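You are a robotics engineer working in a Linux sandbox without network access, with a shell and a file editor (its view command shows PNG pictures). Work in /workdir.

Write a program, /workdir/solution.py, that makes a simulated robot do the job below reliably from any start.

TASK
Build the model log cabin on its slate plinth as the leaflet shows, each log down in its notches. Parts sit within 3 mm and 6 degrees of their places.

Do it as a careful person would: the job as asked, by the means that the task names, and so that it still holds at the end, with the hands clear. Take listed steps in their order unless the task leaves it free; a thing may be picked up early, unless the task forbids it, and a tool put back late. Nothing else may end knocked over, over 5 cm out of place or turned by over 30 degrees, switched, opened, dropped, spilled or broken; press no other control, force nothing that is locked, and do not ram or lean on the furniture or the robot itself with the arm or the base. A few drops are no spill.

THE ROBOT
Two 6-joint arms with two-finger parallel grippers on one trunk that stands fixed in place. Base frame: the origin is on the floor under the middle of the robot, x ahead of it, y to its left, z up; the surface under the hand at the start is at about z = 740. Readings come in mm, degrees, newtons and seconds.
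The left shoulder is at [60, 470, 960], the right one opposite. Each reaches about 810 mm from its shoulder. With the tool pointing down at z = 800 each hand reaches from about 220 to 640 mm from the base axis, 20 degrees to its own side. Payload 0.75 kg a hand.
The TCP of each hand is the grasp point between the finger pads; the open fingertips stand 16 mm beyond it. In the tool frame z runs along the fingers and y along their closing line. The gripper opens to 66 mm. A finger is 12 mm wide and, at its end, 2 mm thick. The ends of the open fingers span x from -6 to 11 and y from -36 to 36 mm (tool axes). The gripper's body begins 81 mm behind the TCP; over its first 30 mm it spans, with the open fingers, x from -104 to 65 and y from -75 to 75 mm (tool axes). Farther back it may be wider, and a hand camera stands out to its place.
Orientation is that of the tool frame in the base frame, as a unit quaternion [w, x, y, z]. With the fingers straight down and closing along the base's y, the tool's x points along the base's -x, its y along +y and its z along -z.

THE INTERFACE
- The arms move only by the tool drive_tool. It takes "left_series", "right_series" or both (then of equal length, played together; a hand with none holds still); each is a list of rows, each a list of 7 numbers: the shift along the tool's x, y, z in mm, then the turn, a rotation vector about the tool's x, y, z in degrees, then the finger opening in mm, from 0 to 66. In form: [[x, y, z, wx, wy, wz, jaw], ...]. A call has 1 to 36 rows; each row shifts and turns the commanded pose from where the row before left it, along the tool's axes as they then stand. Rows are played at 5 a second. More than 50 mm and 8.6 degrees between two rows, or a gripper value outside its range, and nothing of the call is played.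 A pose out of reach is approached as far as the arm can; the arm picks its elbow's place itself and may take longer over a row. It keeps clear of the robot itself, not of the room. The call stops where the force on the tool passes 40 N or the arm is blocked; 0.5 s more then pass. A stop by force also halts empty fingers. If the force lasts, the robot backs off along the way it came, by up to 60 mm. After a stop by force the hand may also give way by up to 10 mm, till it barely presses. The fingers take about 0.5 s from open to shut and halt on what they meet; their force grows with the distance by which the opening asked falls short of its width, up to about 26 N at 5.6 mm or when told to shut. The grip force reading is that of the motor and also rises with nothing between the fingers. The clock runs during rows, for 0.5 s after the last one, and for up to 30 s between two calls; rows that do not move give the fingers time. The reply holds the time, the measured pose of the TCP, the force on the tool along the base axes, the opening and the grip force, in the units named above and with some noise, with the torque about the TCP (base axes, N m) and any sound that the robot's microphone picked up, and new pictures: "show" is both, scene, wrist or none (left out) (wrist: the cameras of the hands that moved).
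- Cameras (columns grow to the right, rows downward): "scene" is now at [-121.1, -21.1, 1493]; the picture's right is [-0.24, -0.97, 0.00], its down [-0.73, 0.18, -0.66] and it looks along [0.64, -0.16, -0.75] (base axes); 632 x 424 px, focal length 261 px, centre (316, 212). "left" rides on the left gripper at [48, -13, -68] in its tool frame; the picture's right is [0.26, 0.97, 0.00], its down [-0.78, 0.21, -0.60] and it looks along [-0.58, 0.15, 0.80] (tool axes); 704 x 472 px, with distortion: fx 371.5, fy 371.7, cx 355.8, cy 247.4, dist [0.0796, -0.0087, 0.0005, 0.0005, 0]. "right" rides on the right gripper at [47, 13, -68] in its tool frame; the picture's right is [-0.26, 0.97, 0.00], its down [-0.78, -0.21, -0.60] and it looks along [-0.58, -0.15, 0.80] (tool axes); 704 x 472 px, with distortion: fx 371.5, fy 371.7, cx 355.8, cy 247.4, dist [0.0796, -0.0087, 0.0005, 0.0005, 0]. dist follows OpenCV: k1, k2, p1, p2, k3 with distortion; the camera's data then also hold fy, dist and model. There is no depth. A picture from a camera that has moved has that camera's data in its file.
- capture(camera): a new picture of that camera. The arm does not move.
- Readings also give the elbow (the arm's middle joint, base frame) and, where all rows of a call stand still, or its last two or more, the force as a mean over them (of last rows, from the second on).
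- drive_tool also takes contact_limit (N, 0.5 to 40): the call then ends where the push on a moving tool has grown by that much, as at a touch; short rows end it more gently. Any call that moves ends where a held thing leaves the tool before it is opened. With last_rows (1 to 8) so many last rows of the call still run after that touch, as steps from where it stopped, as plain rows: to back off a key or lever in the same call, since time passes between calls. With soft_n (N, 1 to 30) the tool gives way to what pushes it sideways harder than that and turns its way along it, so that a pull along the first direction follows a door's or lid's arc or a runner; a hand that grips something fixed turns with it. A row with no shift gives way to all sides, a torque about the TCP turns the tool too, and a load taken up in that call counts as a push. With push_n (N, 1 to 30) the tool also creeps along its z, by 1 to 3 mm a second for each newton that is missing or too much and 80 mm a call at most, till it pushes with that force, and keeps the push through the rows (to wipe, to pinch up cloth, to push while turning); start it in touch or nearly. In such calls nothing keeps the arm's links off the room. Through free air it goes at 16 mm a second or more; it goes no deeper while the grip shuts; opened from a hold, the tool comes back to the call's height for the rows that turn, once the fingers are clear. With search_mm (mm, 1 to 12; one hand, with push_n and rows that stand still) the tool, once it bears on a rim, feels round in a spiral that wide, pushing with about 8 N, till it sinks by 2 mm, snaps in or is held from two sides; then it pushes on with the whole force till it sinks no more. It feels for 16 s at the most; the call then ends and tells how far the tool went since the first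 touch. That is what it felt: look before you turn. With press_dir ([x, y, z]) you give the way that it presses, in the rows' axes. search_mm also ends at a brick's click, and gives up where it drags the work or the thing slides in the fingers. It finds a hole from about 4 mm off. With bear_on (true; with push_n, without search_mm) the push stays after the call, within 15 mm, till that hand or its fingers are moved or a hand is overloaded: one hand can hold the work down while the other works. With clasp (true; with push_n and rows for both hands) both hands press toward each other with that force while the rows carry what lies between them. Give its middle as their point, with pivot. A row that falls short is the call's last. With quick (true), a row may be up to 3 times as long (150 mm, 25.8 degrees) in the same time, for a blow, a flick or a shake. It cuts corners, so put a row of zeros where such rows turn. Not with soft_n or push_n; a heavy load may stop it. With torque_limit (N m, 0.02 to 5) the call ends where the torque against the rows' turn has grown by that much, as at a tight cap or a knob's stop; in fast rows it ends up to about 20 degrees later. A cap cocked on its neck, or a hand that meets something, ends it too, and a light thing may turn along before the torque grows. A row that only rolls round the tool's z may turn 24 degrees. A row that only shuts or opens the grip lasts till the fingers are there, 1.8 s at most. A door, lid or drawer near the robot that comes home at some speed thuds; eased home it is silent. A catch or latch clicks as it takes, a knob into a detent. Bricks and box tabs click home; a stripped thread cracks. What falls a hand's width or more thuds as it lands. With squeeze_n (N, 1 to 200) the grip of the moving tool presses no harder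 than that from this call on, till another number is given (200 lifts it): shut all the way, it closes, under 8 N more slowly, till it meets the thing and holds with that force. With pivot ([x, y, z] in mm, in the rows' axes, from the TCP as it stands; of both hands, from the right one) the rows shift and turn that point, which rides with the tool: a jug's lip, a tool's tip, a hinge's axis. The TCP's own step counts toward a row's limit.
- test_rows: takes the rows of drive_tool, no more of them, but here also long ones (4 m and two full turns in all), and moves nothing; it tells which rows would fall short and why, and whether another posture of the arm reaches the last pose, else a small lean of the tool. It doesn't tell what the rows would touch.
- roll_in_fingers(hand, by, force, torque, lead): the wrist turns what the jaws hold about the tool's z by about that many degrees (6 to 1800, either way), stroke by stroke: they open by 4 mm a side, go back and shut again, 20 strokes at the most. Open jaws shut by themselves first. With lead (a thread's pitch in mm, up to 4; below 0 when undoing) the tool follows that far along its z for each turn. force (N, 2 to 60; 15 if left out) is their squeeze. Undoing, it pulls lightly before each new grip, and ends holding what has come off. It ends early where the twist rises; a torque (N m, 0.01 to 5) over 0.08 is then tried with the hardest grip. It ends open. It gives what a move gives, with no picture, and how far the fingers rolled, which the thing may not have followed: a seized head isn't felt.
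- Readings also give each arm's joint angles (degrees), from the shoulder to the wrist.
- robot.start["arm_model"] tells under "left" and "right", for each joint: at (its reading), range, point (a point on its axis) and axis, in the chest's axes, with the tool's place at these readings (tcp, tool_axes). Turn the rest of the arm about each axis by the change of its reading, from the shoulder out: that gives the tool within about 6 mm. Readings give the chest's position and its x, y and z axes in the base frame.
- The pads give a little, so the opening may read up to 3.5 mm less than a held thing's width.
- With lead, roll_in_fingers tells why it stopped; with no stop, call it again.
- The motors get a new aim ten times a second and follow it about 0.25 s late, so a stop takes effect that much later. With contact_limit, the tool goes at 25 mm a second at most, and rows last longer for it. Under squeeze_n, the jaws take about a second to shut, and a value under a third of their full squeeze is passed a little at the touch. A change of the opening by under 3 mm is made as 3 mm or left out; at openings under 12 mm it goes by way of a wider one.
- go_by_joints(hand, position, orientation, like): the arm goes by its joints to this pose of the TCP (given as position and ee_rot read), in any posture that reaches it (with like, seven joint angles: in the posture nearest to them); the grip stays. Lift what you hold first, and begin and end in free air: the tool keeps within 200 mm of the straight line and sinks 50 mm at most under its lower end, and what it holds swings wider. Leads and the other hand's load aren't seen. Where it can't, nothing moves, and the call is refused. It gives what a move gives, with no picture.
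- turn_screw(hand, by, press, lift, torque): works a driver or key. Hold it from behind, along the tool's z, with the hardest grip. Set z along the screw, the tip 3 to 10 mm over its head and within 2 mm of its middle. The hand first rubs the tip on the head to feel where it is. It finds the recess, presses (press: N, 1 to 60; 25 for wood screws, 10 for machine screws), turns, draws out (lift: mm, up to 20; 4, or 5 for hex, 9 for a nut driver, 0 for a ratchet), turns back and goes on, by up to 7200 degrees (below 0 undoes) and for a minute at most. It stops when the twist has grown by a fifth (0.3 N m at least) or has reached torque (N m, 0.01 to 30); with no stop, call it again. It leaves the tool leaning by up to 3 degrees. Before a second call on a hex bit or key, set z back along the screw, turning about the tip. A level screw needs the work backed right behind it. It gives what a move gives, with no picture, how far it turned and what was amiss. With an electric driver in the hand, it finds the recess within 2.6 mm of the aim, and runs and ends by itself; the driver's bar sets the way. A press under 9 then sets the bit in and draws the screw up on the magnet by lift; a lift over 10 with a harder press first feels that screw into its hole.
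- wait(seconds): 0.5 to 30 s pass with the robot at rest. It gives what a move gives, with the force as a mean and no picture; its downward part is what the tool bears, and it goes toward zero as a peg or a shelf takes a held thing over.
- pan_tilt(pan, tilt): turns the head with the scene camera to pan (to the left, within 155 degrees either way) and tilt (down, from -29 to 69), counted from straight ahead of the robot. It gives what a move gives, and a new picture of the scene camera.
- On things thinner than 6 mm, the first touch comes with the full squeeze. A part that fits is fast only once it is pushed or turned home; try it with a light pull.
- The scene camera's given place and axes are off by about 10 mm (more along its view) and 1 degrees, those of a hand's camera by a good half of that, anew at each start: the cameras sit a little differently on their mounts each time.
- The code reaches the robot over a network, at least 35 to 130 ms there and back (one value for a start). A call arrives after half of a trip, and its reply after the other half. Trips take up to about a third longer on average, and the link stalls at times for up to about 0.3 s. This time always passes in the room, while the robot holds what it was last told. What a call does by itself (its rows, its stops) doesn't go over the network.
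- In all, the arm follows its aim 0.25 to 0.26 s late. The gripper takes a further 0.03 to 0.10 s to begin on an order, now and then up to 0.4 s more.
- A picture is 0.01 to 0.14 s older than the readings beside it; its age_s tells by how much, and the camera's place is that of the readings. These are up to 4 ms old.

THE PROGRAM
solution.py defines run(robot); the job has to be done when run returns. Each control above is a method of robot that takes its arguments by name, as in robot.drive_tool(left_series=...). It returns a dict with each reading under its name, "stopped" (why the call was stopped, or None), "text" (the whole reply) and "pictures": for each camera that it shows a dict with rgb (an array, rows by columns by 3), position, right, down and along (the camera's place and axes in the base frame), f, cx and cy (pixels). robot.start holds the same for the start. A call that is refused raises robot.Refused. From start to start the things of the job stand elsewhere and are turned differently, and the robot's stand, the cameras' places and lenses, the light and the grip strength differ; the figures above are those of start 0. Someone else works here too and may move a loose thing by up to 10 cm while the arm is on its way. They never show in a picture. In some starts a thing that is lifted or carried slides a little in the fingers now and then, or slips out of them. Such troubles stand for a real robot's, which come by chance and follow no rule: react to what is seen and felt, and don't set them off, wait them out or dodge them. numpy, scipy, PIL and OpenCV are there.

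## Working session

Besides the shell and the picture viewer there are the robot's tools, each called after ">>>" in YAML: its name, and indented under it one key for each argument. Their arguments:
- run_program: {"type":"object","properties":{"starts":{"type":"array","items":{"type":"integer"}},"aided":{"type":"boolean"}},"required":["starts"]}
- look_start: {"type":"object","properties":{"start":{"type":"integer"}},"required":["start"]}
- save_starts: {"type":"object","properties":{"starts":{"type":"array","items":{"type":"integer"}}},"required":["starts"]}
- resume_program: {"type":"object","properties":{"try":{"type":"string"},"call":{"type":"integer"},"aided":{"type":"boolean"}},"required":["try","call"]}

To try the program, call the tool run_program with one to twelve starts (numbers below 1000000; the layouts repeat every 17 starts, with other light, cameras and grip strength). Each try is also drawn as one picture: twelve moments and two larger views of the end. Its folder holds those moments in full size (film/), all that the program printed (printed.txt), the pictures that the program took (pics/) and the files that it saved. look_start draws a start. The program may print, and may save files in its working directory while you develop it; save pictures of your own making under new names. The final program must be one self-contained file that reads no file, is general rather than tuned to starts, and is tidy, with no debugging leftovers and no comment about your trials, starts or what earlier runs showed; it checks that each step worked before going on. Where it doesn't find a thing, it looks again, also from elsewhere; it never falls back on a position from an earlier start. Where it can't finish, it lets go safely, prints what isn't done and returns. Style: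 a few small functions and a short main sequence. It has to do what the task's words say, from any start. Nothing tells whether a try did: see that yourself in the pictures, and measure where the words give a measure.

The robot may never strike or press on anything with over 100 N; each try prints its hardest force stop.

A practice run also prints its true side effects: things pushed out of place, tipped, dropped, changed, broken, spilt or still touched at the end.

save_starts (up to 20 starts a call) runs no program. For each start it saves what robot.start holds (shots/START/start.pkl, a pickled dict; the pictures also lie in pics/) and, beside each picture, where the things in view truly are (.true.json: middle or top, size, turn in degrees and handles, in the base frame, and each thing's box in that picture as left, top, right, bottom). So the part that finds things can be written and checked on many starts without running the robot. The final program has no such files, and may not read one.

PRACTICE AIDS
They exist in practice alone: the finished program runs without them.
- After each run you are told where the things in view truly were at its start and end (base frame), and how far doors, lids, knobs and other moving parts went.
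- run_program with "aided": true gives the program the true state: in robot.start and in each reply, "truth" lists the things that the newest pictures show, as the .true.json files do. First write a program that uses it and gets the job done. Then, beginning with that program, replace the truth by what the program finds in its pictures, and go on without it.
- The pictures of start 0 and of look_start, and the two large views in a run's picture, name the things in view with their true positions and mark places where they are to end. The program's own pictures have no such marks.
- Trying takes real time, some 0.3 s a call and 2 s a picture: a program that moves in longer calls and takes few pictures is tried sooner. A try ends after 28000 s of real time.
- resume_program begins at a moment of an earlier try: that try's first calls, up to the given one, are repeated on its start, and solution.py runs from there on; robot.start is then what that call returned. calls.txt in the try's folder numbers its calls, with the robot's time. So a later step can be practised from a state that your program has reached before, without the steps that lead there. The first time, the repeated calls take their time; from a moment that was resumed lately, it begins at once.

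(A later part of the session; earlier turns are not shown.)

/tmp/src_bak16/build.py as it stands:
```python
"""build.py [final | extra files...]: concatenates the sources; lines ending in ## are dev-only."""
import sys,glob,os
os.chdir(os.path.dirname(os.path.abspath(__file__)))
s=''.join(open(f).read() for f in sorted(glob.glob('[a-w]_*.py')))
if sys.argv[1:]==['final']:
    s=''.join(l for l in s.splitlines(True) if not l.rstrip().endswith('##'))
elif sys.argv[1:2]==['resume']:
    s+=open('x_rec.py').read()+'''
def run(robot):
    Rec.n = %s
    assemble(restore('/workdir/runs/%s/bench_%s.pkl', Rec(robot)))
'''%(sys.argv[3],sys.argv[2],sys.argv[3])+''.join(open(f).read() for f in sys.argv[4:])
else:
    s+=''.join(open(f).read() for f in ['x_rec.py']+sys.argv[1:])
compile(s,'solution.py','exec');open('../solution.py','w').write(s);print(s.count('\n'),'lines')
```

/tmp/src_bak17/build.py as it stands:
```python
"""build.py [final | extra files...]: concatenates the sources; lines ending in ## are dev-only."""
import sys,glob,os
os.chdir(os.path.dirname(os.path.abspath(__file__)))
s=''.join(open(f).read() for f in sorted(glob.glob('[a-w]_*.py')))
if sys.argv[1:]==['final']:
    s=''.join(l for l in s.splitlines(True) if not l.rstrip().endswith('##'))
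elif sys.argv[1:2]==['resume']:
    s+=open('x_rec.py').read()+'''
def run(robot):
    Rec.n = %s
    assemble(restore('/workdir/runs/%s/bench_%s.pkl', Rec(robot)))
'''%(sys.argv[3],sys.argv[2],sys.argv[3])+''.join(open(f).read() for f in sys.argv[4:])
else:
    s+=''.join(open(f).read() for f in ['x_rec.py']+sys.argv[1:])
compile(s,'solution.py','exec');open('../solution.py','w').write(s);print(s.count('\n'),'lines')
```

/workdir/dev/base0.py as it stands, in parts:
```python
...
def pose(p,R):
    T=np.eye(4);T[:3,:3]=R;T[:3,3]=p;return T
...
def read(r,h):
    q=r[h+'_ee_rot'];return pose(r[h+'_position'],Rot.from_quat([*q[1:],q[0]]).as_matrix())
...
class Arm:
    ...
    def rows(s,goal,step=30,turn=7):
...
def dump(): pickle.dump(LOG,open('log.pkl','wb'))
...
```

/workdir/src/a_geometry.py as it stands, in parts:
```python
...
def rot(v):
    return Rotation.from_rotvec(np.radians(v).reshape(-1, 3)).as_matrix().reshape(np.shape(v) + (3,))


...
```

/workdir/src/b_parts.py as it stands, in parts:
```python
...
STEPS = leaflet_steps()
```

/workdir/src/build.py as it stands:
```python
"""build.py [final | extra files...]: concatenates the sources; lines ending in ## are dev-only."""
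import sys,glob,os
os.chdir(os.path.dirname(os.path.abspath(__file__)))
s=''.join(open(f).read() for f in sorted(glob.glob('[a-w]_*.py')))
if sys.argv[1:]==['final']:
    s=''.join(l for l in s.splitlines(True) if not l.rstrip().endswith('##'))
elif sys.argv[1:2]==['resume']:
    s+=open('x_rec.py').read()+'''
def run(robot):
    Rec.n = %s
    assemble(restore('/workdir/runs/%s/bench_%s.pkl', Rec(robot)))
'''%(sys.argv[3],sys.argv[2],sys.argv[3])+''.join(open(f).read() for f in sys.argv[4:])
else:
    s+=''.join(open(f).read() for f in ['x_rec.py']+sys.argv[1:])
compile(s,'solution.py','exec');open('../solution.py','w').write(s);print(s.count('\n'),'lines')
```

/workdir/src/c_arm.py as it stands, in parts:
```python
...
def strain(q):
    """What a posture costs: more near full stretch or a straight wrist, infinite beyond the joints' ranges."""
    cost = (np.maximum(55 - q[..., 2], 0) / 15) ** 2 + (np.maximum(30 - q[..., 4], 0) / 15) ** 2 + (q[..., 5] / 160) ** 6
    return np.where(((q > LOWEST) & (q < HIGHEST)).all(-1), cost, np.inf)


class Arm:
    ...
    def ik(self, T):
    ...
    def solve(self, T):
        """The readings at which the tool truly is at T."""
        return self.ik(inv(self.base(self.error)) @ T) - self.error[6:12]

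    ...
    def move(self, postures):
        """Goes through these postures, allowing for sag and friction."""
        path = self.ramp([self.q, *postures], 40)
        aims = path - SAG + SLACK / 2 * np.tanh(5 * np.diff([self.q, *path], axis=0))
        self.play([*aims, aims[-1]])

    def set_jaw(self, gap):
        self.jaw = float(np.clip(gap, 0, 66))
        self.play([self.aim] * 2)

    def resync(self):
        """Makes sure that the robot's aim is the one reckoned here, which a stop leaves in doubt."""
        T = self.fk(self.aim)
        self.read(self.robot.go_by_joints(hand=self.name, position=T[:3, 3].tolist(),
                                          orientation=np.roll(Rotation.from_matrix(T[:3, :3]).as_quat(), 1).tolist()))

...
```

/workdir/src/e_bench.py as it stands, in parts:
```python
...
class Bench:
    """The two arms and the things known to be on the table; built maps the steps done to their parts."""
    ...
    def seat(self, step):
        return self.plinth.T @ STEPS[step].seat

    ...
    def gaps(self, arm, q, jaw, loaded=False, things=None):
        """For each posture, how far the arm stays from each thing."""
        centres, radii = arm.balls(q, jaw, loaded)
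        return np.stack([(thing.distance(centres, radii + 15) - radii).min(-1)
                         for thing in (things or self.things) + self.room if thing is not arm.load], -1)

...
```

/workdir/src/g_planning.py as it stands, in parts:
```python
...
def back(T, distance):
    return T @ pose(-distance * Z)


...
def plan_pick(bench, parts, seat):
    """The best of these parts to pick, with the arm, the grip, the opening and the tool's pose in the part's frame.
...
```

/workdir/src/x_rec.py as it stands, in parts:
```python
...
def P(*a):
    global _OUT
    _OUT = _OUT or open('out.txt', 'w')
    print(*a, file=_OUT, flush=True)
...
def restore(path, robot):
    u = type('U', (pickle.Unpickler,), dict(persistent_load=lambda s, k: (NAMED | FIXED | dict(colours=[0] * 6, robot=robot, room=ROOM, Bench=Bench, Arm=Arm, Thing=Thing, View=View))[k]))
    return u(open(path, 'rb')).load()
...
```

```bash
cd /workdir; cat dev/off.py; cat > dev/t30.py <<'E'
import sys;sys.path.insert(0,'/workdir/dev')
from off import *
class R:
    Refused=KeyError
    def test_rows(s,**k): return {}
S.P=print
for run,n in (('019_start3',1155),('019_start8',1169),('019_start13',1148),('019_start7',1691)):
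    b=restore(f'/workdir/runs/{run}/bench_{n}.pkl',R())
    step=min(set(range(19))-set(b.built));kind=STEPS[step].kind
    parts=[t for t in b.loose if t.kind is kind]
    print(run,step,[ (t.T[:3,3].round(),t.T[:3,0].round(2)) for t in parts])
    try: S.plan_pick(b,parts,b.seat(step))
    except S.Failed as e: print(e)
    part=parts[0];arm=b.arms[0]
    tools=part.T@kind.tools
    for tw in range(len(tools)):
      for g in range(tools.shape[1]):
        T=tools[tw,g]
        if T[2,2]<-.8 and (kind.costs[g]<1.5):
            q=arm.solve(np.array([T,back(T,60)]));gp=b.gaps(arm,q,36,things=[t for t in b.things if t is not part])
            print(tw,g,T[:3,2],T[:3,0],q[0],strain(q),gp.min(0)[-2:],gp.min(0)[:-2].min())
    print(open(f'/workdir/runs/{run}/calls.txt').read().count('test_rows'))
E
cd src && python build.py && cd .. && python dev/t30.py 2>&1 | cut -c1-200 | head -70
```

```text
import sys,pickle,json,types,time;sys.path.insert(0,'/workdir')
import solution as S
from solution import *
from vw import grid
S.P=print
def records(run):
    f=open(f'/workdir/runs/{run}/rec.pkl','rb')
    while True:
        try: name,k,r=pickle.load(f)
        except EOFError: return
        for p in r.get('pictures',{}).values(): p['rgb']=cv2.imdecode(p['rgb'],1)
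        yield name,k,r
def truth(n):
    return [({'cabin plinth':PLINTH,'long log':LONG,'short log':SHORT,'gable':GABLE}[x['name']],np.array(x['centre']),x['yaw']) for x in json.load(open(f'/workdir/shots/{n%17}/pics/000_scene.true.json'))['things']]
def draw(v,things,k=1):
    im=cv2.resize(np.clip(v.rgb[:,:,::-1]*1.15,0,255).astype(np.uint8),None,fx=k,fy=k,interpolation=cv2.INTER_CUBIC);sc=v.scene(things)
    for t in sc:
        p,o,a,b=v.outline(t,sc)
        for uv,m,m2 in zip(v.pixels(p),a,b): cv2.circle(im,tuple(np.round(((uv+.5)*k-.5)*8).astype(int).tolist()),6,(0,255,0) if m!=m2 else (255,128,0),-1,cv2.LINE_AA,3)
    return im
def pics(run):
    return {i:r['pictures'][k['camera']] for i,(n,k,r) in enumerate(records(run)) if n=='capture'}
import glob,os
def rebuild(run,calls,at=None):
    """views at these calls from the checkpoints"""
    cps=sorted(int(f.split('_')[-1][:-4]) for f in glob.glob(f'/workdir/runs/{run}/bench_*.pkl'));B={};out={}
    f=open(f'/workdir/runs/{run}/rec.pkl','rb')
    for i in range(max(calls)+1):
        n,k,r=pickle.load(f)
        if 'left_ee_rot' in r: last=r
        if i in calls and n=='capture':
            c=at or max([c for c in cps if c<i] or cps[:1])
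            if c not in B: B[c]=restore(f'/workdir/runs/{run}/bench_{c}.pkl',None)
            b=B[c];[a.read(last) for a in b.arms];a=b.arms[k['camera']=='left'];p=r['pictures'][a.name];p['rgb']=cv2.imdecode(p['rgb'],1)
            out[i]=b,View(p,a,b.other(a))
    return out
1554 lines
019_start3 9 [(array([ 219., -543.,  759.]), array([-0.03, -1.  ,  0.  ]))]
plan right short log [ 219.38 -542.85  758.65] cost 2.6 grip 7 jaw 36 [ -41.95   21.55  139.24   27.09   29.84 -150.48] [ 0.01  0.26 -0.97]
0 0 [-0.01 -0.5  -0.87] [ 0.02  0.87 -0.5 ] [  3.82  23.51 148.47 -68.28  30.36 166.63] [1.28 0.53] [ 11.97 -22.17] 19.906170654296872
0 1 [-0.01 -0.5  -0.87] [-0.02 -0.87  0.5 ] [  5.8   24.7  148.25 -67.97  30.3  -11.44] [0. 0.] [ 11.22 -22.78] 16.86880187988281
0 2 [-0.01 -0.26 -0.97] [ 0.03  0.97 -0.26] [-13.82  17.24 148.22 -50.03  16.93 130.97] [1.06 0.09] [11.5  -8.85] 31.346847229003906
0 3 [-0.01 -0.26 -0.97] [-0.03 -0.97  0.26] [-11.65  17.73 148.44 -50.65  16.94 -46.17] [0.76 0.01] [ 11.12 -10.56] 42.301330261230476
0 4 [-0. -0. -1.] [ 0.03  1.   -0.  ] [-30.52  17.53 144.55   4.73  16.5   61.36] [0.81 0.  ] [11.54 -2.35] 31.549983215332034
0 5 [-0. -0. -1.] [-0.03 -1.    0.  ] [ -28.69   17.22  145.15    4.7    16.19 -116.78] [1.   0.15] [11.54 -2.35] 25.64992218017578
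0 6 [ 0.01  0.26 -0.97] [0.03 0.97 0.26] [-43.26  22.4  138.41  26.53  30.    28.74] [0. 0.] [11.12  0.44] 23.121289062499997
0 7 [ 0.01  0.26 -0.97] [-0.03 -0.97 -0.26] [ -41.95   21.55  139.24   27.09   29.84 -150.48] [0.69 0.53] [11.5   2.15] 25.04769439697266
0 8 [ 0.01  0.5  -0.87] [0.02 0.87 0.5 ] [-51.87  30.53 130.93  30.9   44.64  17.09] [0. 0.] [ 11.22 -14.47] -3.3072242736816406
0 9 [ 0.01  0.5  -0.87] [-0.02 -0.87 -0.5 ] [ -51.02   29.4   131.88   31.39   44.68 -162.45] [1.1 0.9] [ 11.97 -11.17] 22.463985443115234
3 0 [ 0.01  0.5  -0.87] [-0.02 -0.87 -0.5 ] [ -51.02   29.4   131.88   31.39   44.68 -162.45] [1.1 0.9] [ 11.97 -11.17] 22.463985443115234
3 1 [ 0.01  0.5  -0.87] [0.02 0.87 0.5 ] [-51.87  30.53 130.93  30.9   44.64  17.09] [0. 0.] [ 11.22 -14.47] -3.3072242736816406
3 2 [ 0.01  0.26 -0.97] [-0.03 -0.97 -0.26] [ -41.95   21.55  139.24   27.09   29.84 -150.48] [0.69 0.53] [11.5   2.15] 25.04769439697266
3 3 [ 0.01  0.26 -0.97] [0.03 0.97 0.26] [-43.26  22.4  138.41  26.53  30.    28.74] [0. 0.] [11.12  0.44] 23.121289062499997
3 4 [-0. -0. -1.] [-0.03 -1.    0.  ] [ -28.69   17.22  145.15    4.7    16.19 -116.78] [1.   0.15] [11.54 -2.35] 25.64992218017578
3 5 [-0. -0. -1.] [ 0.03  1.   -0.  ] [-30.52  17.53 144.55   4.73  16.5   61.36] [0.81 0.  ] [11.54 -2.35] 31.549983215332034
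3 6 [-0.01 -0.26 -0.97] [-0.03 -0.97  0.26] [-11.65  17.73 148.44 -50.65  16.94 -46.17] [0.76 0.01] [ 11.12 -10.56] 42.301330261230476
3 7 [-0.01 -0.26 -0.97] [ 0.03  0.97 -0.26] [-13.82  17.24 148.22 -50.03  16.93 130.97] [1.06 0.09] [11.5  -8.85] 31.346847229003906
3 8 [-0.01 -0.5  -0.87] [-0.02 -0.87  0.5 ] [  5.8   24.7  148.25 -67.97  30.3  -11.44] [0. 0.] [ 11.22 -22.78] 16.86880187988281
3 9 [-0.01 -0.5  -0.87] [ 0.02  0.87 -0.5 ] [  3.82  23.51 148.47 -68.28  30.36 166.63] [1.28 0.53] [ 11.97 -22.17] 19.906170654296872
333
019_start8 9 [(array([ 249., -474.,  759.]), array([-0.04,  1.  , -0.  ]))]
plan right short log [ 248.52 -473.9   758.65] cost 1.8 grip 5 jaw 36 [ -0.71  16.94 145.03  -1.25  17.82  86.56] [-0. -0. -1.]
0 0 [-0.02  0.5  -0.87] [ 0.04 -0.87 -0.5 ] [ -28.07   26.22  138.94   41.58   39.33 -160.16] [1.01 0.69] [11.97 14.48] 40.568574523925776
0 1 [-0.02  0.5  -0.87] [-0.04  0.87  0.5 ] [-29.37  27.33 138.28  40.99  39.22  18.98] [0. 0.] [11.22 16.19] 16.780372619628906
0 2 [-0.01  0.26 -0.97] [ 0.04 -0.97 -0.26] [ -15.     19.21  143.29   33.1    25.95 -139.87] [0.52 0.27] [11.5   5.96] 51.50347900390625
0 3 [-0.01  0.26 -0.97] [-0.04  0.97  0.26] [-16.79  19.91 142.89  32.63  26.01  38.76] [0.07 0.  ] [11.12  7.87] 23.12124328613281
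0 4 [-0. -0. -1.] [ 0.04 -1.    0.  ] [  1.35  16.91 145.09  -1.27  17.79 -91.36] [0.7  0.03] [11.54  6.06] 49.201718139648435
0 5 [-0. -0. -1.] [-0.04  1.   -0.  ] [ -0.71  16.94 145.03  -1.25  17.82  86.56] [0.68 0.02] [11.54  4.63] 46.64989166259765
0 6 [ 0.01 -0.26 -0.97] [ 0.04 -0.97  0.26] [ 17.85  19.53 143.82 -37.61  24.94 -40.65] [0.11 0.  ] [11.12  3.57] 47.03896789550781
0 7 [ 0.01 -0.26 -0.97] [-0.04  0.97 -0.26] [ 15.98  18.87 144.13 -38.01  24.9  137.82] [0.52 0.23] [11.5   3.34] 47.91819458007812
0 8 [ 0.02 -0.5  -0.87] [ 0.04 -0.87  0.5 ] [ 31.24  26.88 139.88 -46.85  37.95 -19.03] [0. 0.] [11.22  9.59] 45.19361572265625
0 9 [ 0.02 -0.5  -0.87] [-0.04  0.87 -0.5 ] [ 29.84  25.76 140.47 -47.44  38.07 159.99] [1.   0.65] [11.97  8.35] 45.98190002441406
3 0 [ 0.02 -0.5  -0.87] [-0.04  0.87 -0.5 ] [ 29.84  25.76 140.47 -47.44  38.07 159.99] [1.   0.65] [11.97  8.35] 45.98190002441406
3 1 [ 0.02 -0.5  -0.87] [ 0.04 -0.87  0.5 ] [ 31.24  26.88 139.88 -46.85  37.95 -19.03] [0. 0.] [11.22  9.59] 45.19361572265625
3 2 [ 0.01 -0.26 -0.97] [-0.04  0.97 -0.26] [ 15.98  18.87 144.13 -38.01  24.9  137.82] [0.52 0.23] [11.5   3.34] 47.91819458007812
3 3 [ 0.01 -0.26 -0.97] [ 0.04 -0.97  0.26] [ 17.85  19.53 143.82 -37.61  24.94 -40.65] [0.11 0.  ] [11.12  3.57] 47.03896789550781
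3 4 [-0. -0. -1.] [-0.04  1.   -0.  ] [ -0.71  16.94 145.03  -1.25  17.82  86.56] [0.68 0.02] [11.54  4.63] 46.64989166259765
3 5 [-0. -0. -1.] [ 0.04 -1.    0.  ] [  1.35  16.91 145.09  -1.27  17.79 -91.36] [0.7  0.03] [11.54  6.06] 49.201718139648435
3 6 [-0.01  0.26 -0.97] [-0.04  0.97  0.26] [-16.79  19.91 142.89  32.63  26.01  38.76] [0.07 0.  ] [11.12  7.87] 23.12124328613281
3 7 [-0.01  0.26 -0.97] [ 0.04 -0.97 -0.26] [ -15.     19.21  143.29   33.1    25.95 -139.87] [0.52 0.27] [11.5   5.96] 51.50347900390625
3 8 [-0.02  0.5  -0.87] [-0.04  0.87  0.5 ] [-29.37  27.33 138.28  40.99  39.22  18.98] [0. 0.] [11.22 16.19] 16.780372619628906
3 9 [-0.02  0.5  -0.87] [ 0.04 -0.87 -0.5 ] [ -28.07   26.22  138.94   41.58   39.33 -160.16] [1.01 0.69] [11.97 14.48] 40.568574523925776
333
019_start13 9 [(array([ 219., -426.,  759.]), array([-0.01, -1.  ,  0.  ]))]
plan right short log [ 218.83 -426.48  758.65] cost 3.3 grip 7 jaw 36 [ 25.84  17.7  146.29 -29.62  23.33 150.68] [-0.   -0.26 -0.97]
0 0 [-0.   -0.5  -0.87] [ 0.01  0.87 -0.5 ] [ 38.5   25.58 140.59 -34.85  37.34 167.61] [1.32 0.96] [ 11.97 -11.17] 34.04000823974609
0 1 [-0.   -0.5  -0.87] [-0.01 -0.87  0.5 ] [ 39.7   26.77 139.79 -34.25  37.21 -11.66] [0. 0.] [ 11.22 -13.44] 29.900008850097656
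0 2 [-0.   -0.26 -0.97] [ 0.01  0.97 -0.26] [ 25.84  17.7  146.29 -29.62  23.33 150.68] [0.9  0.44] [11.5  1.5] 38.7844970703125
0 3 [-0.   -0.26 -0.97] [-0.01 -0.97  0.26] [ 27.64  18.52 145.7  -29.02  23.41 -28.06] [0.19 0.  ] [11.12 -0.21] 41.76502197265625
0 4 [-0. -0. -1.] [ 0.01  1.   -0.  ] [  8.37  14.46 149.6    2.7   12.68 102.78] [1.4  0.07] [11.54 -2.35] 44.83000152587891
0 5 [-0. -0. -1.] [-0.01 -1.    0.  ] [ 10.68  14.58 149.36   2.56  12.79 -74.77] [1.33 0.01] [11.54 -2.35] 25.64981536865234
0 6 [ 0.    0.26 -0.97] [0.01 0.97 0.26] [-10.87  16.83 149.55  47.29  18.93  40.72] [0.54 0.  ] [ 11.12 -10.56] 23.121220397949216
0 7 [ 0.    0.26 -0.97] [-0.01 -0.97 -0.26] [  -8.63   16.12  149.74   47.56   18.9  -137.24] [0.95 0.16] [11.5  -8.85] 26.56672821044922
0 8 [ 0.    0.5  -0.87] [0.01 0.87 0.5 ] [-26.94  24.87 146.22  55.67  32.18  16.6 ] [0. 0.] [ 11.22 -18.98] -3.257617950439453
0 9 [ 0.    0.5  -0.87] [-0.01 -0.87 -0.5 ] [ -25.27   23.63  146.77   56.29   32.37 -162.15] [1.08 0.6 ] [ 11.97 -20.41] 22.57003402709961
3 0 [ 0.    0.5  -0.87] [-0.01 -0.87 -0.5 ] [ -25.27   23.63  146.77   56.29   32.37 -162.15] [1.08 0.6 ] [ 11.97 -20.41] 22.57003402709961
3 1 [ 0.    0.5  -0.87] [0.01 0.87 0.5 ] [-26.94  24.87 146.22  55.67  32.18  16.6 ] [0. 0.] [ 11.22 -18.98] -3.257617950439453
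3 2 [ 0.    0.26 -0.97] [-0.01 -0.97 -0.26] [  -8.63   16.12  149.74   47.56   18.9  -137.24] [0.95 0.16] [11.5  -8.85] 26.56672821044922
3 3 [ 0.    0.26 -0.97] [0.01 0.97 0.26] [-10.87  16.83 149.55  47.29  18.93  40.72] [0.54 0.  ] [ 11.12 -10.56] 23.121220397949216
3 4 [-0. -0. -1.] [-0.01 -1.    0.  ] [ 10.68  14.58 149.36   2.56  12.79 -74.77] [1.33 0.01] [11.54 -2.35] 25.64981536865234
3 5 [-0. -0. -1.] [ 0.01  1.   -0.  ] [  8.37  14.46 149.6    2.7   12.68 102.78] [1.4  0.07] [11.54 -2.35] 44.83000152587891
3 6 [-0.   -0.26 -0.97] [-0.01 -0.97  0.26] [ 27.64  18.52 145.7  -29.02  23.41 -28.06] [0.19 0.  ] [11.12 -0.21] 41.76502197265625
3 7 [-0.   -0.26 -0.97] [ 0.01  0.97 -0.26] [ 25.84  17.7  146.29 -29.62  23.33 150.68] [0.9  0.44] [11.5  1.5] 38.7844970703125
3 8 [-0.   -0.5  -0.87] [-0.01 -0.87  0.5 ] [ 39.7   26.77 139.79 -34.25  37.21 -11.66] [0. 0.] [ 11.22 -13.44] 29.900008850097656
3 9 [-0.   -0.5  -0.87] [ 0.01  0.87 -0.5 ] [ 38.5   25.58 140.59 -34.85  37.34 167.61] [1.32 0.96] [ 11.97 -11.17] 34.04000823974609
321
019_start7 14 [(array([ 228., -538.,  749.]), array([0.01, 1.  , 0.  ]))]
```

```bash
cd /workdir/src; cat > x_exp8.py <<'E'


def run(robot):
    bench = Bench(robot)
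    arm = bench.arms[0]
    arm.move([arm.home]); arm.resync()
    out = []
    for y in (-470, -560, -380):
      for cant in (0, 16, 30, 45):
        for lean, spin in ((0, 0), (0, 180), (30, 0), (-30, 180), (15, 0), (-15, 0)):
            if y != -470 and (lean, spin) not in ((0, 0), (0, 180)): continue
            R = rot(cant * Y) @ rot(90 * Z) @ rot(lean * Y) @ rot(spin * Z) @ rot(180 * Y)
            xs = np.arange(290, 170, -5.)
            q = arm.ik(pose(np.c_[xs, xs * 0 + y, xs * 0 + 766], R))
            path = [*np.linspace(arm.aim, q[0], 8)[1:], *q[1:]]
            r = robot.test_rows(**arm.rows(np.array(path)))
            P(y, cant, lean, spin, R[:, 2], q[0], q[-1], '\n', r['text'][:900])
            out.append((y, cant, lean, spin, q, r))
    pickle.dump(out, open('exp8.pkl', 'wb'))
E
python build.py x_exp8.py
```

```text
1573 lines
```

>>> run_program:
  starts: [8]
  aided: true

```text
start 8: the program ran to its end; ended at 7 s after 42 calls; force stops 0; side effects: none; picture: runs/020_start8/film.png
truly, at the start (base frame, mm): cabin plinth middle [415.0, -318.0, 757.0], turned -81.0 degrees; short log middle [244.0, -471.0, 759.0], turned -87.0 degrees; long log middle [211.0, 63.0, 759.0], turned -90.0 degrees; short log middle [282.0, -538.0, 759.0], turned -90.0 degrees; long log middle [263.0, 63.0, 759.0], turned -90.0 degrees; short log middle [334.0, -538.0, 759.0], turned -90.0 degrees; long log middle [315.0, 63.0, 759.0], turned -90.0 degrees; short log middle [386.0, -538.0, 759.0], turned -90.0 degrees; long log middle [367.0, 62.0, 759.0], turned -90.0 degrees; short log middle [438.0, -538.0, 759.0], turned -90.0 degrees; long log middle [419.0, 62.0, 759.0], turned -90.0 degrees; short log middle [490.0,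 -538.0, 759.0], turned -90.0 degrees; long log middle [480.0, 130.0, 759.0], turned -78.0 degrees; gable middle [230.0, -692.0, 772.0], turned -90.0 degrees; gable middle [311.0, -686.0, 772.0], turned 82.0 degrees; long log middle [295.0, -59.0, 759.0], turned 2.0 degrees
truly, at the end (base frame, mm): cabin plinth middle [415.0, -318.0, 757.0], turned -81.0 degrees; short log middle [244.0, -471.0, 759.0], turned -87.0 degrees; long log middle [211.0, 63.0, 759.0], turned -90.0 degrees; short log middle [282.0, -538.0, 759.0], turned -90.0 degrees; long log middle [263.0, 63.0, 759.0], turned -90.0 degrees; short log middle [334.0, -538.0, 759.0], turned -90.0 degrees; long log middle [315.0, 63.0, 759.0], turned -90.0 degrees; short log middle [386.0, -538.0, 759.0], turned -90.0 degrees; long log middle [367.0, 62.0, 759.0], turned -90.0 degrees; short log middle [438.0, -538.0, 759.0], turned -90.0 degrees; long log middle [419.0, 62.0, 759.0], turned -90.0 degrees; short log middle [490.0, -538.0, 759.0], turned -90.0 degrees; long log middle [480.0, 130.0, 759.0], turned -78.0 degrees; gable middle [230.0, -692.0, 772.0], turned -90.0 degrees; gable middle [311.0, -686.0, 772.0], turned 82.0 degrees; long log middle [295.0, -59.0, 759.0], turned 2.0 degrees
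```

```bash
cd /workdir/runs/020_start8; cut -c1-520 out.txt | head -50
```

```text
-470 0 0 0 [ 0.  0. -1.] [  0.02  22.23 135.36  -0.    22.42 -89.98] [  0.05  10.93 158.1   -0.    10.98 -89.95] 
 right hand would fall short: row 17, 18, 19, 20, 21, 22, 23, 24, 25, 26, 27, 28, 29, 30 (row 17: the arm would meet the robot's body; short by 6.0 mm and 0.0 degrees; no clear posture reaches the last pose from here)
-470 0 0 180 [-0. -0. -1.] [  0.02  22.23 135.36   0.    22.42  90.02] [  0.05  10.93 158.1    0.    10.98  90.05] 
 right hand would fall short: row 17, 18, 19, 20, 21, 22, 23, 24, 25, 26, 27, 28, 29, 30 (row 17: the arm would meet the robot's body; short by 6.0 mm and 0.0 degrees; no clear posture reaches the last pose from here)
-470 0 30 0 [-0.   -0.5  -0.87] [ 23.48  30.53 130.91 -44.63  40.75 -26.57] [ 40.98  24.64 150.59 -43.43  33.3   -6.56] 
 right hand would fall short: row 15, 16, 17, 18, 19, 20, 21, 22, 23, 24, 25, 26, 27, 28, 29, 30 (row 15: the arm would meet the robot's body; short by 4.0 mm and 0.0 degrees; no clear posture reaches the last pose from here)
-470 0 -30 180 [ 0.    0.5  -0.87] [-23.44  30.53 130.92  44.67  40.73  26.57] [-40.92  24.64 150.62  43.51  33.28   6.54] 
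 right hand would fall short: row 15, 16, 17, 18, 19, 20, 21, 22, 23, 24, 25, 26, 27, 28, 29, 30 (row 15: the arm would meet the robot's body; short by 4.0 mm and 0.0 degrees; no clear posture reaches the last pose from here)
-470 0 15 0 [-0.   -0.26 -0.97] [ 12.69  24.46 134.19 -31.97  28.49 -48.14] [ 24.23  15.07 155.98 -42.75  20.35 -24.1 ] 
 right hand would fall short: row 15, 16, 17, 18, 19, 20, 21, 22, 23, 24, 25, 26, 27, 28, 29, 30 (row 15: the arm would meet the robot's body; short by 4.0 mm and 0.0 degrees; no clear posture reaches the last pose from here)
-470 0 -15 0 [ 0.    0.26 -0.97] [ -12.64   24.45  134.2    31.99   28.47 -131.84] [ -24.15   15.06  155.99   42.83   20.33 -155.89] 
 right hand would fall short: row 16, 17, 18, 19, 20, 21, 22, 23, 24, 25, 26, 27, 28, 29, 30 (row 16: the arm would meet the robot's body; short by 6.0 mm and 0.0 degrees; no clear posture reaches the last pose from here)
-470 16 0 0 [-0.28  0.   -0.96] [  0.02  29.5  123.85   0.01  42.65 -89.99] [  0.03  18.85 147.39   0.02  29.76 -89.98] 
 right hand would fall short: row 21, 22, 23, 24, 25, 26, 27, 28, 29, 30 (row 21: the arm would meet the robot's body; short by 3.0 mm and 0.0 degrees; no clear posture reaches the last pose from here)
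-470 16 0 180 [-0.28 -0.   -0.96] [  0.02  29.5  123.85   0.01  42.65  90.01] [  0.03  18.85 147.39   0.02  29.76  90.02] 
 right hand would fall short: row 22, 23, 24, 25, 26, 27, 28, 29, 30 (row 22: the arm would meet the robot's body; short by 7.0 mm and 0.0 degrees; no clear posture reaches the last pose from here)
-470 16 30 0 [-0.24 -0.5  -0.83] [ 19.79  35.64 121.4  -29.54  52.2  -50.15] [ 31.56  28.46 142.86 -27.22  41.17 -36.99] 
 right hand would fall short: row 21, 22, 23, 24, 25, 26, 27, 28, 29, 30 (row 21: the arm would meet the robot's body; short by 7.0 mm and 0.0 degrees; no clear posture reaches the last pose from here)
-470 16 -30 180 [-0.24  0.5  -0.83] [-19.76  35.63 121.42  29.57  52.19  50.16] [-31.5   28.45 142.88  27.27  41.16  36.99] 
 right hand would fall short: row 21, 22, 23, 24, 25, 26, 27, 28, 29, 30 (row 21: the arm would meet the robot's body; short by 7.0 mm and 0.0 degrees; no clear posture reaches the last pose from here)
-470 16 15 0 [-0.27 -0.26 -0.93] [ 10.36  31.1  123.22 -16.9   45.32 -67.76] [ 17.11  21.48 146.19 -17.97  33.23 -58.15] 
 right hand would fall short: row 21, 22, 23, 24, 25, 26, 27, 28, 29, 30 (row 21: the arm would meet the robot's body; short by 4.0 mm and 0.0 degrees; no clear posture reaches the last pose from here)
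-470 16 -15 0 [-0.27  0.26 -0.93] [ -10.32   31.1   123.23   16.92   45.31 -112.22] [ -17.05   21.48  146.2    18.01   33.22 -121.83] 
 right hand would fall short: row 21, 22, 23, 24, 25, 26, 27, 28, 29, 30 (row 21: the arm would meet the robot's body; short by 5.0 mm and 0.0 degrees; no clear posture reaches the last pose from here)
-470 30 0 0 [-0.5   0.   -0.87] [  0.02  37.55 113.86   0.01  58.59 -89.99] [  0.03  27.9  138.24   0.02  43.86 -89.99] 
 right hand would fall short: row 23, 24, 25, 26, 27, 28, 29, 30 (row 23: the arm would meet the robot's body; short by 5.0 mm and 0.0 degrees; no clear posture reaches the last pose from here)
-470 30 0 180 [-0.5  -0.   -0.87] [  0.02  37.55 113.86   0.01  58.59  90.01] [  0.03  27.9  138.24   0.02  43.86  90.01] 
 right hand would fall short: row 23, 24, 25, 26, 27, 28, 29, 30 (row 23: the arm would meet the robot's body; short by 5.0 mm and 0.0 degrees; no clear posture reaches the last pose from here)
-470 30 30 0 [-0.43 -0.5  -0.75] [ 17.52  41.96 112.89 -22.68  63.93 -63.45] [ 26.38  34.68 135.53 -19.33  50.55 -53.98] 
 right hand would fall short: row 23, 24, 25, 26, 27, 28, 29, 30 (row 23: the arm would meet the robot's body; short by 7.0 mm and 0.0 degrees; no clear posture reaches the last pose from here)
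-470 30 -30 180 [-0.43  0.5  -0.75] [-17.49  41.96 112.9   22.71  63.92  63.46] [-26.33  34.68 135.55  19.37  50.53  53.99] 
 right hand would fall short: row 23, 24, 25, 26, 27, 28, 29, 30 (row 23: the arm would meet the robot's body; short by 7.0 mm and 0.0 degrees; no clear posture reaches the last pose from here)
-470 30 15 0 [-0.48 -0.26 -0.84] [  9.01  38.68 113.61 -11.99  60.   -76.01] [ 13.76  29.68 137.54 -11.    45.7  -70.27] 
 right hand would fall short: row 23, 24, 25, 26, 27, 28, 29, 30 (row 23: the arm would meet the robot's body; short by 5.0 mm and 0.0 degrees; no clear posture reaches the last pose from here)
-470 30 -15 0 [-0.48  0.26 -0.84] [  -8.98   38.68  113.62   12.02   60.   -103.97] [ -13.71   29.68  137.55   11.04   45.69 -109.72] 
 right hand would fall short: row 23, 24, 25, 26, 27, 28, 29, 30 (row 23: the arm would meet the robot's body; short by 6.0 mm and 0.0 degrees; no clear posture reaches the last pose from here)
-470 45 0 0 [-0.71  0.   -0.71] [  0.02  47.02 103.51   0.01  74.47 -89.99] [  0.02  38.36 128.83   0.02  57.81 -89.99] 
 right hand would fall short: row 23, 24, 25, 26, 27, 28, 29, 30 (row 23: the arm would meet the robot's body; short by 4.0 mm and 0.0 degrees; no clear posture reaches the last pose from here)
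-470 45 0 180 [-0.71 -0.   -0.71] [  0.02  47.02 103.51   0.01  74.47  90.01] [  0.02  38.36 128.83   0.02  57.81  90.01] 
 right hand would fall short: row 23, 24, 25, 26, 27, 28, 29, 30 (row 23: the arm would meet the robot's body; short by 4.0 mm and 0.0 degrees; no clear posture reaches the last pose from here)
-470 45 30 0 [-0.61 -0.5  -0.61] [ 15.84  49.8  103.95 -18.81  76.81 -73.83] [ 22.83  42.85 127.64 -14.72  61.41 -66.48] 
 right hand would fall short: row 23, 24, 25, 26, 27, 28, 29, 30 (row 23: the arm would meet the robot's body; short by 4.0 mm and 0.0 degrees; no clear posture reaches the last pose from here)
-470 45 -30 180 [-0.61  0.5  -0.61] [-15.81  49.79 103.96  18.83  76.8   73.84] [-22.79  42.84 127.65  14.76  61.4   66.49] 
 right hand would fall short: row 23, 24, 25, 26, 27, 28, 29, 30 (row 23: the arm would meet the robot's body; short by 4.0 mm and 0.0 degrees; no clear posture reaches the last pose from here)
-470 45 15 0 [-0.68 -0.26 -0.68] [  8.04  47.72 103.62  -9.57  75.07 -81.76] [ 11.64  39.51 128.52  -7.78  58.76 -77.69] 
 right hand would fall short: row 23, 24, 25, 26, 27, 28, 29, 30 (row 23: the arm would meet the robot's body; short by 4.0 mm and 0.0 degrees; no clear posture reaches the last pose from here)
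-470 45 -15 0 [-0.68  0.26 -0.68] [ -8.01  47.72 103.63   9.6   75.06 -98.23] [ -11.59   39.51  128.53    7.82   58.75 -102.3 ] 
 right hand would fall short: row 23, 24, 25, 26, 27, 28, 29, 30 (row 23: the arm would meet the robot's body; short by 5.0 mm and 0.0 degrees; no clear posture reaches the last pose from here)
-560 0 0 0 [ 0.  0. -1.] [ -21.34   23.96  131.87   -0.     24.17 -111.34] [ -37.99   13.9   152.1    -0.     14.   -127.99] 
 right hand would fall short: row 18, 19, 20, 21, 22, 23, 24, 25, 26, 27, 28, 29, 30 (row 18: the arm would meet the robot's body; short by 4.0 mm and 0.0 degrees; no clear posture reaches the last pose from here)
```

```bash
cd /workdir/src; cat > x_exp8.py <<'E'


import re
def limit(robot, arm, y, z, cant, spin, jaw, lean=0):
    R = rot(cant * Y) @ rot(90 * Z) @ rot(lean * Y) @ rot(spin * Z) @ rot(180 * Y)
    xs = np.arange(280, 135, -5.)
    q = arm.ik(pose(np.c_[xs, xs * 0 + y, xs * 0 + z], R))
    path = [*np.linspace(arm.aim, q[0], 8)[1:], *q[1:]]
    arm.jaw = jaw
    try:
        r = robot.test_rows(**arm.rows(np.array(path)))
    except robot.Refused as e:
        P(arm.name, y, z, cant, spin, jaw, 'refused', e); return
    m = re.search(r'\(row (\d+): ([^;]*); short by ([\d.]+)', r['text'])
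    P(arm.name, 'y', y, 'z', z, 'cant', cant, 'spin', spin, 'lean', lean, 'jaw', jaw, '->', (280 - 5 * (int(m[1]) - 7) + float(m[3]), m[2][-22:], q[min(max(int(m[1]) - 7, 0), len(q) - 1)].round()) if m else r['text'][:80])
def run(robot):
    bench = Bench(robot)
    right, left = bench.arms
    for arm in bench.arms[::-1]:
        arm.move([arm.home]); arm.resync()
    for jaw in (66, 30, 0):
        for cant in (0, 45):
            limit(robot, right, -470, 766, cant, 0, jaw)
    for y in (-750, -690, -620, -540, -470, -400, -300, -200, -100, 0):
        for cant in (0, 20, 45):
            limit(robot, right, y, 766, cant, 0, 30)
    for y in (-100, 0, 63, 130, 200, 300):
        for cant in (0, 20, 45):
            limit(robot, left, y, 766, cant, 0, 30)
    for z in (750, 780, 800, 830, 860, 900):
        for cant in (0, 45):
            limit(robot, right, -380, z, cant, 0, 30)
    for cant in (0, 20, 30, 45, 60, 75):
        for spin in (0, 90, 270):
            limit(robot, right, -540, 766, cant, spin, 30)
    right.jaw = left.jaw = 30.
    for arm in bench.arms: arm.set_jaw(30)
    for cant in (0, 45):
        limit(robot, right, -470, 766, cant, 0, 30)
E
python build.py x_exp8.py
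```

```text
1593 lines
```

>>> run_program:
  starts: [8]
  aided: true

```text
start 8: the program ran to its end; ended at 18 s after 92 calls; force stops 0; side effects: none; picture: runs/021_start8/film.png
truly, at the start (base frame, mm): cabin plinth middle [415.0, -318.0, 757.0], turned -81.0 degrees; short log middle [244.0, -471.0, 759.0], turned -87.0 degrees; long log middle [211.0, 63.0, 759.0], turned -90.0 degrees; short log middle [282.0, -538.0, 759.0], turned -90.0 degrees; long log middle [263.0, 63.0, 759.0], turned -90.0 degrees; short log middle [334.0, -538.0, 759.0], turned -90.0 degrees; long log middle [315.0, 63.0, 759.0], turned -90.0 degrees; short log middle [386.0, -538.0, 759.0], turned -90.0 degrees; long log middle [367.0, 62.0, 759.0], turned -90.0 degrees; short log middle [438.0, -538.0, 759.0], turned -90.0 degrees; long log middle [419.0, 62.0, 759.0], turned -90.0 degrees; short log middle [490.0, -538.0, 759.0], turned -90.0 degrees; long log middle [480.0, 130.0, 759.0], turned -78.0 degrees; gable middle [230.0, -692.0, 772.0], turned -90.0 degrees; gable middle [311.0, -686.0, 772.0], turned 82.0 degrees; long log middle [295.0, -59.0, 759.0], turned 2.0 degrees
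truly, at the end (base frame, mm): cabin plinth middle [415.0, -318.0, 757.0], turned -81.0 degrees; short log middle [244.0, -471.0, 759.0], turned -87.0 degrees; long log middle [211.0, 63.0, 759.0], turned -90.0 degrees; short log middle [282.0, -538.0, 759.0], turned -90.0 degrees; long log middle [263.0, 63.0, 759.0], turned -90.0 degrees; short log middle [334.0, -538.0, 759.0], turned -90.0 degrees; long log middle [315.0, 63.0, 759.0], turned -90.0 degrees; short log middle [386.0, -538.0, 759.0], turned -90.0 degrees; long log middle [367.0, 62.0, 759.0], turned -90.0 degrees; short log middle [438.0, -538.0, 759.0], turned -90.0 degrees; long log middle [419.0, 62.0, 759.0], turned -90.0 degrees; short log middle [490.0, -538.0, 759.0], turned -90.0 degrees; long log middle [480.0, 130.0, 759.0], turned -78.0 degrees; gable middle [230.0, -692.0, 772.0], turned -90.0 degrees; gable middle [311.0, -686.0, 772.0], turned 82.0 degrees; long log middle [295.0, -59.0, 759.0], turned 2.0 degrees
```

```bash
cd /workdir/runs/021_start8; cut -c1-160 out.txt | sed 's/array//; s/  */ /g'
```

```text
right y -470 z 766 cant 0 spin 0 lean 0 jaw 66 -> (246.0, " meet the robot's body", ([ 0., 17., 145., -0., 17., -90.]))
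right y -470 z 766 cant 45 spin 0 lean 0 jaw 66 -> (214.0, " meet the robot's body", ([ 0., 40., 122., 0., 63., -90.]))
right y -470 z 766 cant 0 spin 0 lean 0 jaw 30 -> (246.0, " meet the robot's body", ([ 0., 17., 145., -0., 17., -90.]))
right y -470 z 766 cant 45 spin 0 lean 0 jaw 30 -> (214.0, " meet the robot's body", ([ 0., 40., 122., 0., 63., -90.]))
right y -470 z 766 cant 0 spin 0 lean 0 jaw 0 -> (246.0, " meet the robot's body", ([ 0., 17., 145., -0., 17., -90.]))
right y -470 z 766 cant 45 spin 0 lean 0 jaw 0 -> (214.0, " meet the robot's body", ([ 0., 40., 122., 0., 63., -90.]))
right y -750 z 766 cant 0 spin 0 lean 0 jaw 30 -> every row is in reach
right y -750 z 766 cant 20 spin 0 lean 0 jaw 30 -> every row is in reach
right y -750 z 766 cant 45 spin 0 lean 0 jaw 30 -> every row is in reach
right y -690 z 766 cant 0 spin 0 lean 0 jaw 30 -> every row is in reach
right y -690 z 766 cant 20 spin 0 lean 0 jaw 30 -> every row is in reach
right y -690 z 766 cant 45 spin 0 lean 0 jaw 30 -> every row is in reach
right y -620 z 766 cant 0 spin 0 lean 0 jaw 30 -> (238.0, " meet the robot's body", ([ -41., 22., 136., -0., 22., -131.]))
right y -620 z 766 cant 20 spin 0 lean 0 jaw 30 -> (219.0, " meet the robot's body", ([ -34., 29., 127., -17., 42., -110.]))
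right y -620 z 766 cant 45 spin 0 lean 0 jaw 30 -> (196.0, " meet the robot's body", ([ -29., 42., 117., -22., 64., -101.]))
right y -540 z 766 cant 0 spin 0 lean 0 jaw 30 -> (242.0, " meet the robot's body", ([ -22., 18., 144., -0., 18., -112.]))
right y -540 z 766 cant 20 spin 0 lean 0 jaw 30 -> (219.0, " meet the robot's body", ([-17., 26., 135., -9., 39., -99.]))
right y -540 z 766 cant 45 spin 0 lean 0 jaw 30 -> (214.0, " meet the robot's body", ([-13., 41., 120., -11., 64., -95.]))
right y -470 z 766 cant 0 spin 0 lean 0 jaw 30 -> (246.0, " meet the robot's body", ([ 0., 17., 145., -0., 17., -90.]))
right y -470 z 766 cant 20 spin 0 lean 0 jaw 30 -> (219.0, " meet the robot's body", ([ 0., 25., 137., 0., 39., -90.]))
right y -470 z 766 cant 45 spin 0 lean 0 jaw 30 -> (214.0, " meet the robot's body", ([ 0., 40., 122., 0., 63., -90.]))
right y -400 z 766 cant 0 spin 0 lean 0 jaw 30 -> (238.0, " meet the robot's body", ([ 22., 18., 144., -0., 18., -68.]))
right y -400 z 766 cant 20 spin 0 lean 0 jaw 30 -> (219.0, " meet the robot's body", ([ 17., 26., 135., 9., 39., -81.]))
right y -400 z 766 cant 45 spin 0 lean 0 jaw 30 -> (213.0, " meet the robot's body", ([ 14., 41., 120., 11., 64., -85.]))
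right y -300 z 766 cant 0 spin 0 lean 0 jaw 30 -> (238.0, " meet the robot's body", ([ 44., 24., 132., -0., 24., -46.]))
right y -300 z 766 cant 20 spin 0 lean 0 jaw 30 -> (219.0, " meet the robot's body", ([ 37., 30., 125., 18., 43., -68.]))
right y -300 z 766 cant 45 spin 0 lean 0 jaw 30 -> (214.0, " meet the robot's body", ([ 30., 44., 111., 23., 67., -77.]))
right y -200 z 766 cant 0 spin 0 lean 0 jaw 30 -> (238.0, " meet the robot's body", ([ 58., 32., 116., -0., 32., -32.]))
right y -200 z 766 cant 20 spin 0 lean 0 jaw 30 -> (219.0, " meet the robot's body", ([ 50., 37., 109., 21., 48., -55.]))
right y -200 z 766 cant 45 spin 0 lean 0 jaw 30 -> (213.0, " meet the robot's body", ([ 43., 50., 97., 30., 72., -67.]))
right y -100 z 766 cant 0 spin 0 lean 0 jaw 30 -> (238.0, " meet the robot's body", ([ 65., 42., 96., -0., 42., -25.]))
right y -100 z 766 cant 20 spin 0 lean 0 jaw 30 -> (219.0, " meet the robot's body", ([ 59., 47., 89., 21., 57., -44.]))
right y -100 z 766 cant 45 spin 0 lean 0 jaw 30 -> (214.0, " meet the robot's body", ([ 52., 58., 77., 35., 79., -56.]))
right y 0 z 766 cant 0 spin 0 lean 0 jaw 30 -> (238.0, " meet the robot's body", ([ 70., 55., 69., -0., 56., -20.]))
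right y 0 z 766 cant 20 spin 0 lean 0 jaw 30 -> (219.0, " meet the robot's body", ([ 65., 60., 62., 19., 68., -34.]))
right y 0 z 766 cant 45 spin 0 lean 0 jaw 30 -> (289.0, '(1 is at the shoulder)', ([ 52., 84., 21., 35., 103., -39.]))
left y -100 z 766 cant 0 spin 0 lean 0 jaw 30 -> (301.0, '(1 is at the shoulder)', ([ -69., 89., 0., -0., 91., -159.]))
left y -100 z 766 cant 20 spin 0 lean 0 jaw 30 -> (309.0, '(1 is at the shoulder)', ([ -63., 91., 0., -18., 98., -154.]))
left y -100 z 766 cant 45 spin 0 lean 0 jaw 30 -> (339.0, '(1 is at the shoulder)', ([ -58., 94., 0., -39., 109., -153.]))
left y 0 z 766 cant 0 spin 0 lean 0 jaw 30 -> (238.0, " meet the robot's body", ([ -70., 55., 69., -0., 56., -160.]))
left y 0 z 766 cant 20 spin 0 lean 0 jaw 30 -> (219.0, " meet the robot's body", ([ -65., 60., 62., -19., 68., -146.]))
left y 0 z 766 cant 45 spin 0 lean 0 jaw 30 -> (291.0, '(1 is at the shoulder)', ([ -52., 84., 22., -35., 103., -141.]))
left y 63 z 766 cant 0 spin 0 lean 0 jaw 30 -> (238.0, " meet the robot's body", ([ -67., 46., 87., -0., 47., -157.]))
left y 63 z 766 cant 20 spin 0 lean 0 jaw 30 -> (219.0, " meet the robot's body", ([ -61., 51., 80., -20., 60., -139.]))
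left y 63 z 766 cant 45 spin 0 lean 0 jaw 30 -> (214.0, " meet the robot's body", ([ -54., 63., 68., -36., 82., -129.]))
left y 130 z 766 cant 0 spin 0 lean 0 jaw 30 -> (238.0, " meet the robot's body", ([ -63., 39., 102., -0., 39., -153.]))
left y 130 z 766 cant 20 spin 0 lean 0 jaw 30 -> (219.0, " meet the robot's body", ([ -57., 44., 96., -21., 54., -132.]))
left y 130 z 766 cant 45 spin 0 lean 0 jaw 30 -> (214.0, " meet the robot's body", ([ -49., 55., 84., -34., 76., -121.]))
left y 200 z 766 cant 0 spin 0 lean 0 jaw 30 -> (238.0, " meet the robot's body", ([ -58., 32., 116., -0., 32., -148.]))
left y 200 z 766 cant 20 spin 0 lean 0 jaw 30 -> (219.0, " meet the robot's body", ([ -50., 37., 109., -21., 48., -125.]))
left y 200 z 766 cant 45 spin 0 lean 0 jaw 30 -> (214.0, " meet the robot's body", ([ -43., 50., 97., -30., 72., -113.]))
left y 300 z 766 cant 0 spin 0 lean 0 jaw 30 -> (238.0, " meet the robot's body", ([ -45., 23., 133., -0., 23., -135.]))
left y 300 z 766 cant 20 spin 0 lean 0 jaw 30 -> (219.0, " meet the robot's body", ([ -37., 30., 125., -18., 43., -112.]))
left y 300 z 766 cant 45 spin 0 lean 0 jaw 30 -> (214.0, " meet the robot's body", ([ -30., 44., 111., -23., 67., -103.]))
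right y -380 z 750 cant 0 spin 0 lean 0 jaw 30 -> (254.0, " meet the robot's body", ([ 25., 25., 139., -0., 16., -65.]))
right y -380 z 750 cant 45 spin 0 lean 0 jaw 30 -> (210.0, " meet the robot's body", ([ 17., 44., 119., 14., 61., -84.]))
right y -380 z 780 cant 0 spin 0 lean 0 jaw 30 -> (238.0, " meet the robot's body", ([ 28., 14., 143., -0., 23., -62.]))
right y -380 z 780 cant 45 spin 0 lean 0 jaw 30 -> (214.0, " meet the robot's body", ([ 17., 39., 119., 13., 67., -83.]))
right y -380 z 800 cant 0 spin 0 lean 0 jaw 30 -> (235.0, " meet the robot's body", ([ 28., 9., 142., -0., 29., -62.]))
right y -380 z 800 cant 45 spin 0 lean 0 jaw 30 -> (214.0, " meet the robot's body", ([ 17., 35., 119., 13., 70., -82.]))
right y -380 z 830 cant 0 spin 0 lean 0 jaw 30 -> (220.0, " meet the robot's body", ([ 30., -1., 143., -0., 38., -60.]))
right y -380 z 830 cant 45 spin 0 lean 0 jaw 30 -> (178.0, " meet the robot's body", ([ 19., 25., 127., 14., 72., -81.]))
right y -380 z 860 cant 0 spin 0 lean 0 jaw 30 -> (196.0, " meet the robot's body", ([ 35., -13., 144., -0., 49., -55.]))
right y -380 z 860 cant 45 spin 0 lean 0 jaw 30 -> (177.0, " meet the robot's body", ([ 20., 19., 127., 14., 78., -79.]))
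right y -380 z 900 cant 0 spin 0 lean 0 jaw 30 -> (170.0, " meet the robot's body", ([ 41., -25., 142., -0., 63., -49.]))
right y -380 z 900 cant 45 spin 0 lean 0 jaw 30 -> every row is in reach
right y -540 z 766 cant 0 spin 0 lean 0 jaw 30 -> (242.0, " meet the robot's body", ([ -22., 18., 144., -0., 18., -112.]))
right y -540 z 766 cant 0 spin 90 lean 0 jaw 30 -> (274.0, " meet the robot's body", ([-18., 21., 137., 0., 22., 162.]))
right y -540 z 766 cant 0 spin 270 lean 0 jaw 30 -> (228.0, " meet the robot's body", ([-23., 17., 146., -0., 17., -23.]))
right y -540 z 766 cant 20 spin 0 lean 0 jaw 30 -> (219.0, " meet the robot's body", ([-17., 26., 135., -9., 39., -99.]))
right y -540 z 766 cant 20 spin 90 lean 0 jaw 30 -> (222.0, " meet the robot's body", ([-17., 26., 135., -9., 39., 171.]))
right y -540 z 766 cant 20 spin 270 lean 0 jaw 30 -> (195.0, " meet the robot's body", ([-19., 24., 139., -11., 37., -9.]))
right y -540 z 766 cant 30 spin 0 lean 0 jaw 30 -> (215.0, " meet the robot's body", ([-16., 31., 129., -10., 49., -97.]))
right y -540 z 766 cant 30 spin 90 lean 0 jaw 30 -> (193.0, " meet the robot's body", ([-17., 29., 134., -12., 46., 173.]))
right y -540 z 766 cant 30 spin 270 lean 0 jaw 30 -> (188.0, " meet the robot's body", ([-18., 29., 135., -12., 45., -7.]))
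right y -540 z 766 cant 45 spin 0 lean 0 jaw 30 -> (214.0, " meet the robot's body", ([-13., 41., 120., -11., 64., -95.]))
right y -540 z 766 cant 45 spin 90 lean 0 jaw 30 -> (181.0, " meet the robot's body", ([-15., 39., 127., -13., 59., 176.]))
right y -540 z 766 cant 45 spin 270 lean 0 jaw 30 -> (189.0, " meet the robot's body", ([-15., 39., 125., -12., 60., -5.]))
right y -540 z 766 cant 60 spin 0 lean 0 jaw 30 -> (209.0, " meet the robot's body", ([-12., 51., 112., -11., 77., -94.]))
right y -540 z 766 cant 60 spin 90 lean 0 jaw 30 -> (185.0, " meet the robot's body", ([-13., 50., 117., -12., 73., 177.]))
right y -540 z 766 cant 60 spin 270 lean 0 jaw 30 -> (190.0, " meet the robot's body", ([-13., 50., 116., -12., 74., -3.]))
right y -540 z 766 cant 75 spin 0 lean 0 jaw 30 -> (203.0, " meet the robot's body", ([-12., 61., 106., -12., 88., -93.]))
right y -540 z 766 cant 75 spin 90 lean 0 jaw 30 -> (202.0, '(1 is at the shoulder)', ([-12., 61., 106., -12., 88., 177.]))
right y -540 z 766 cant 75 spin 270 lean 0 jaw 30 -> (195.0, " meet the robot's body", ([-12., 60., 107., -12., 87., -3.]))
right y -470 z 766 cant 0 spin 0 lean 0 jaw 30 -> (246.0, " meet the robot's body", ([ 0., 17., 145., -0., 17., -90.]))
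right y -470 z 766 cant 45 spin 0 lean 0 jaw 30 -> (198.0, " meet the robot's body", ([ 0., 39., 126., 0., 60., -90.]))
```

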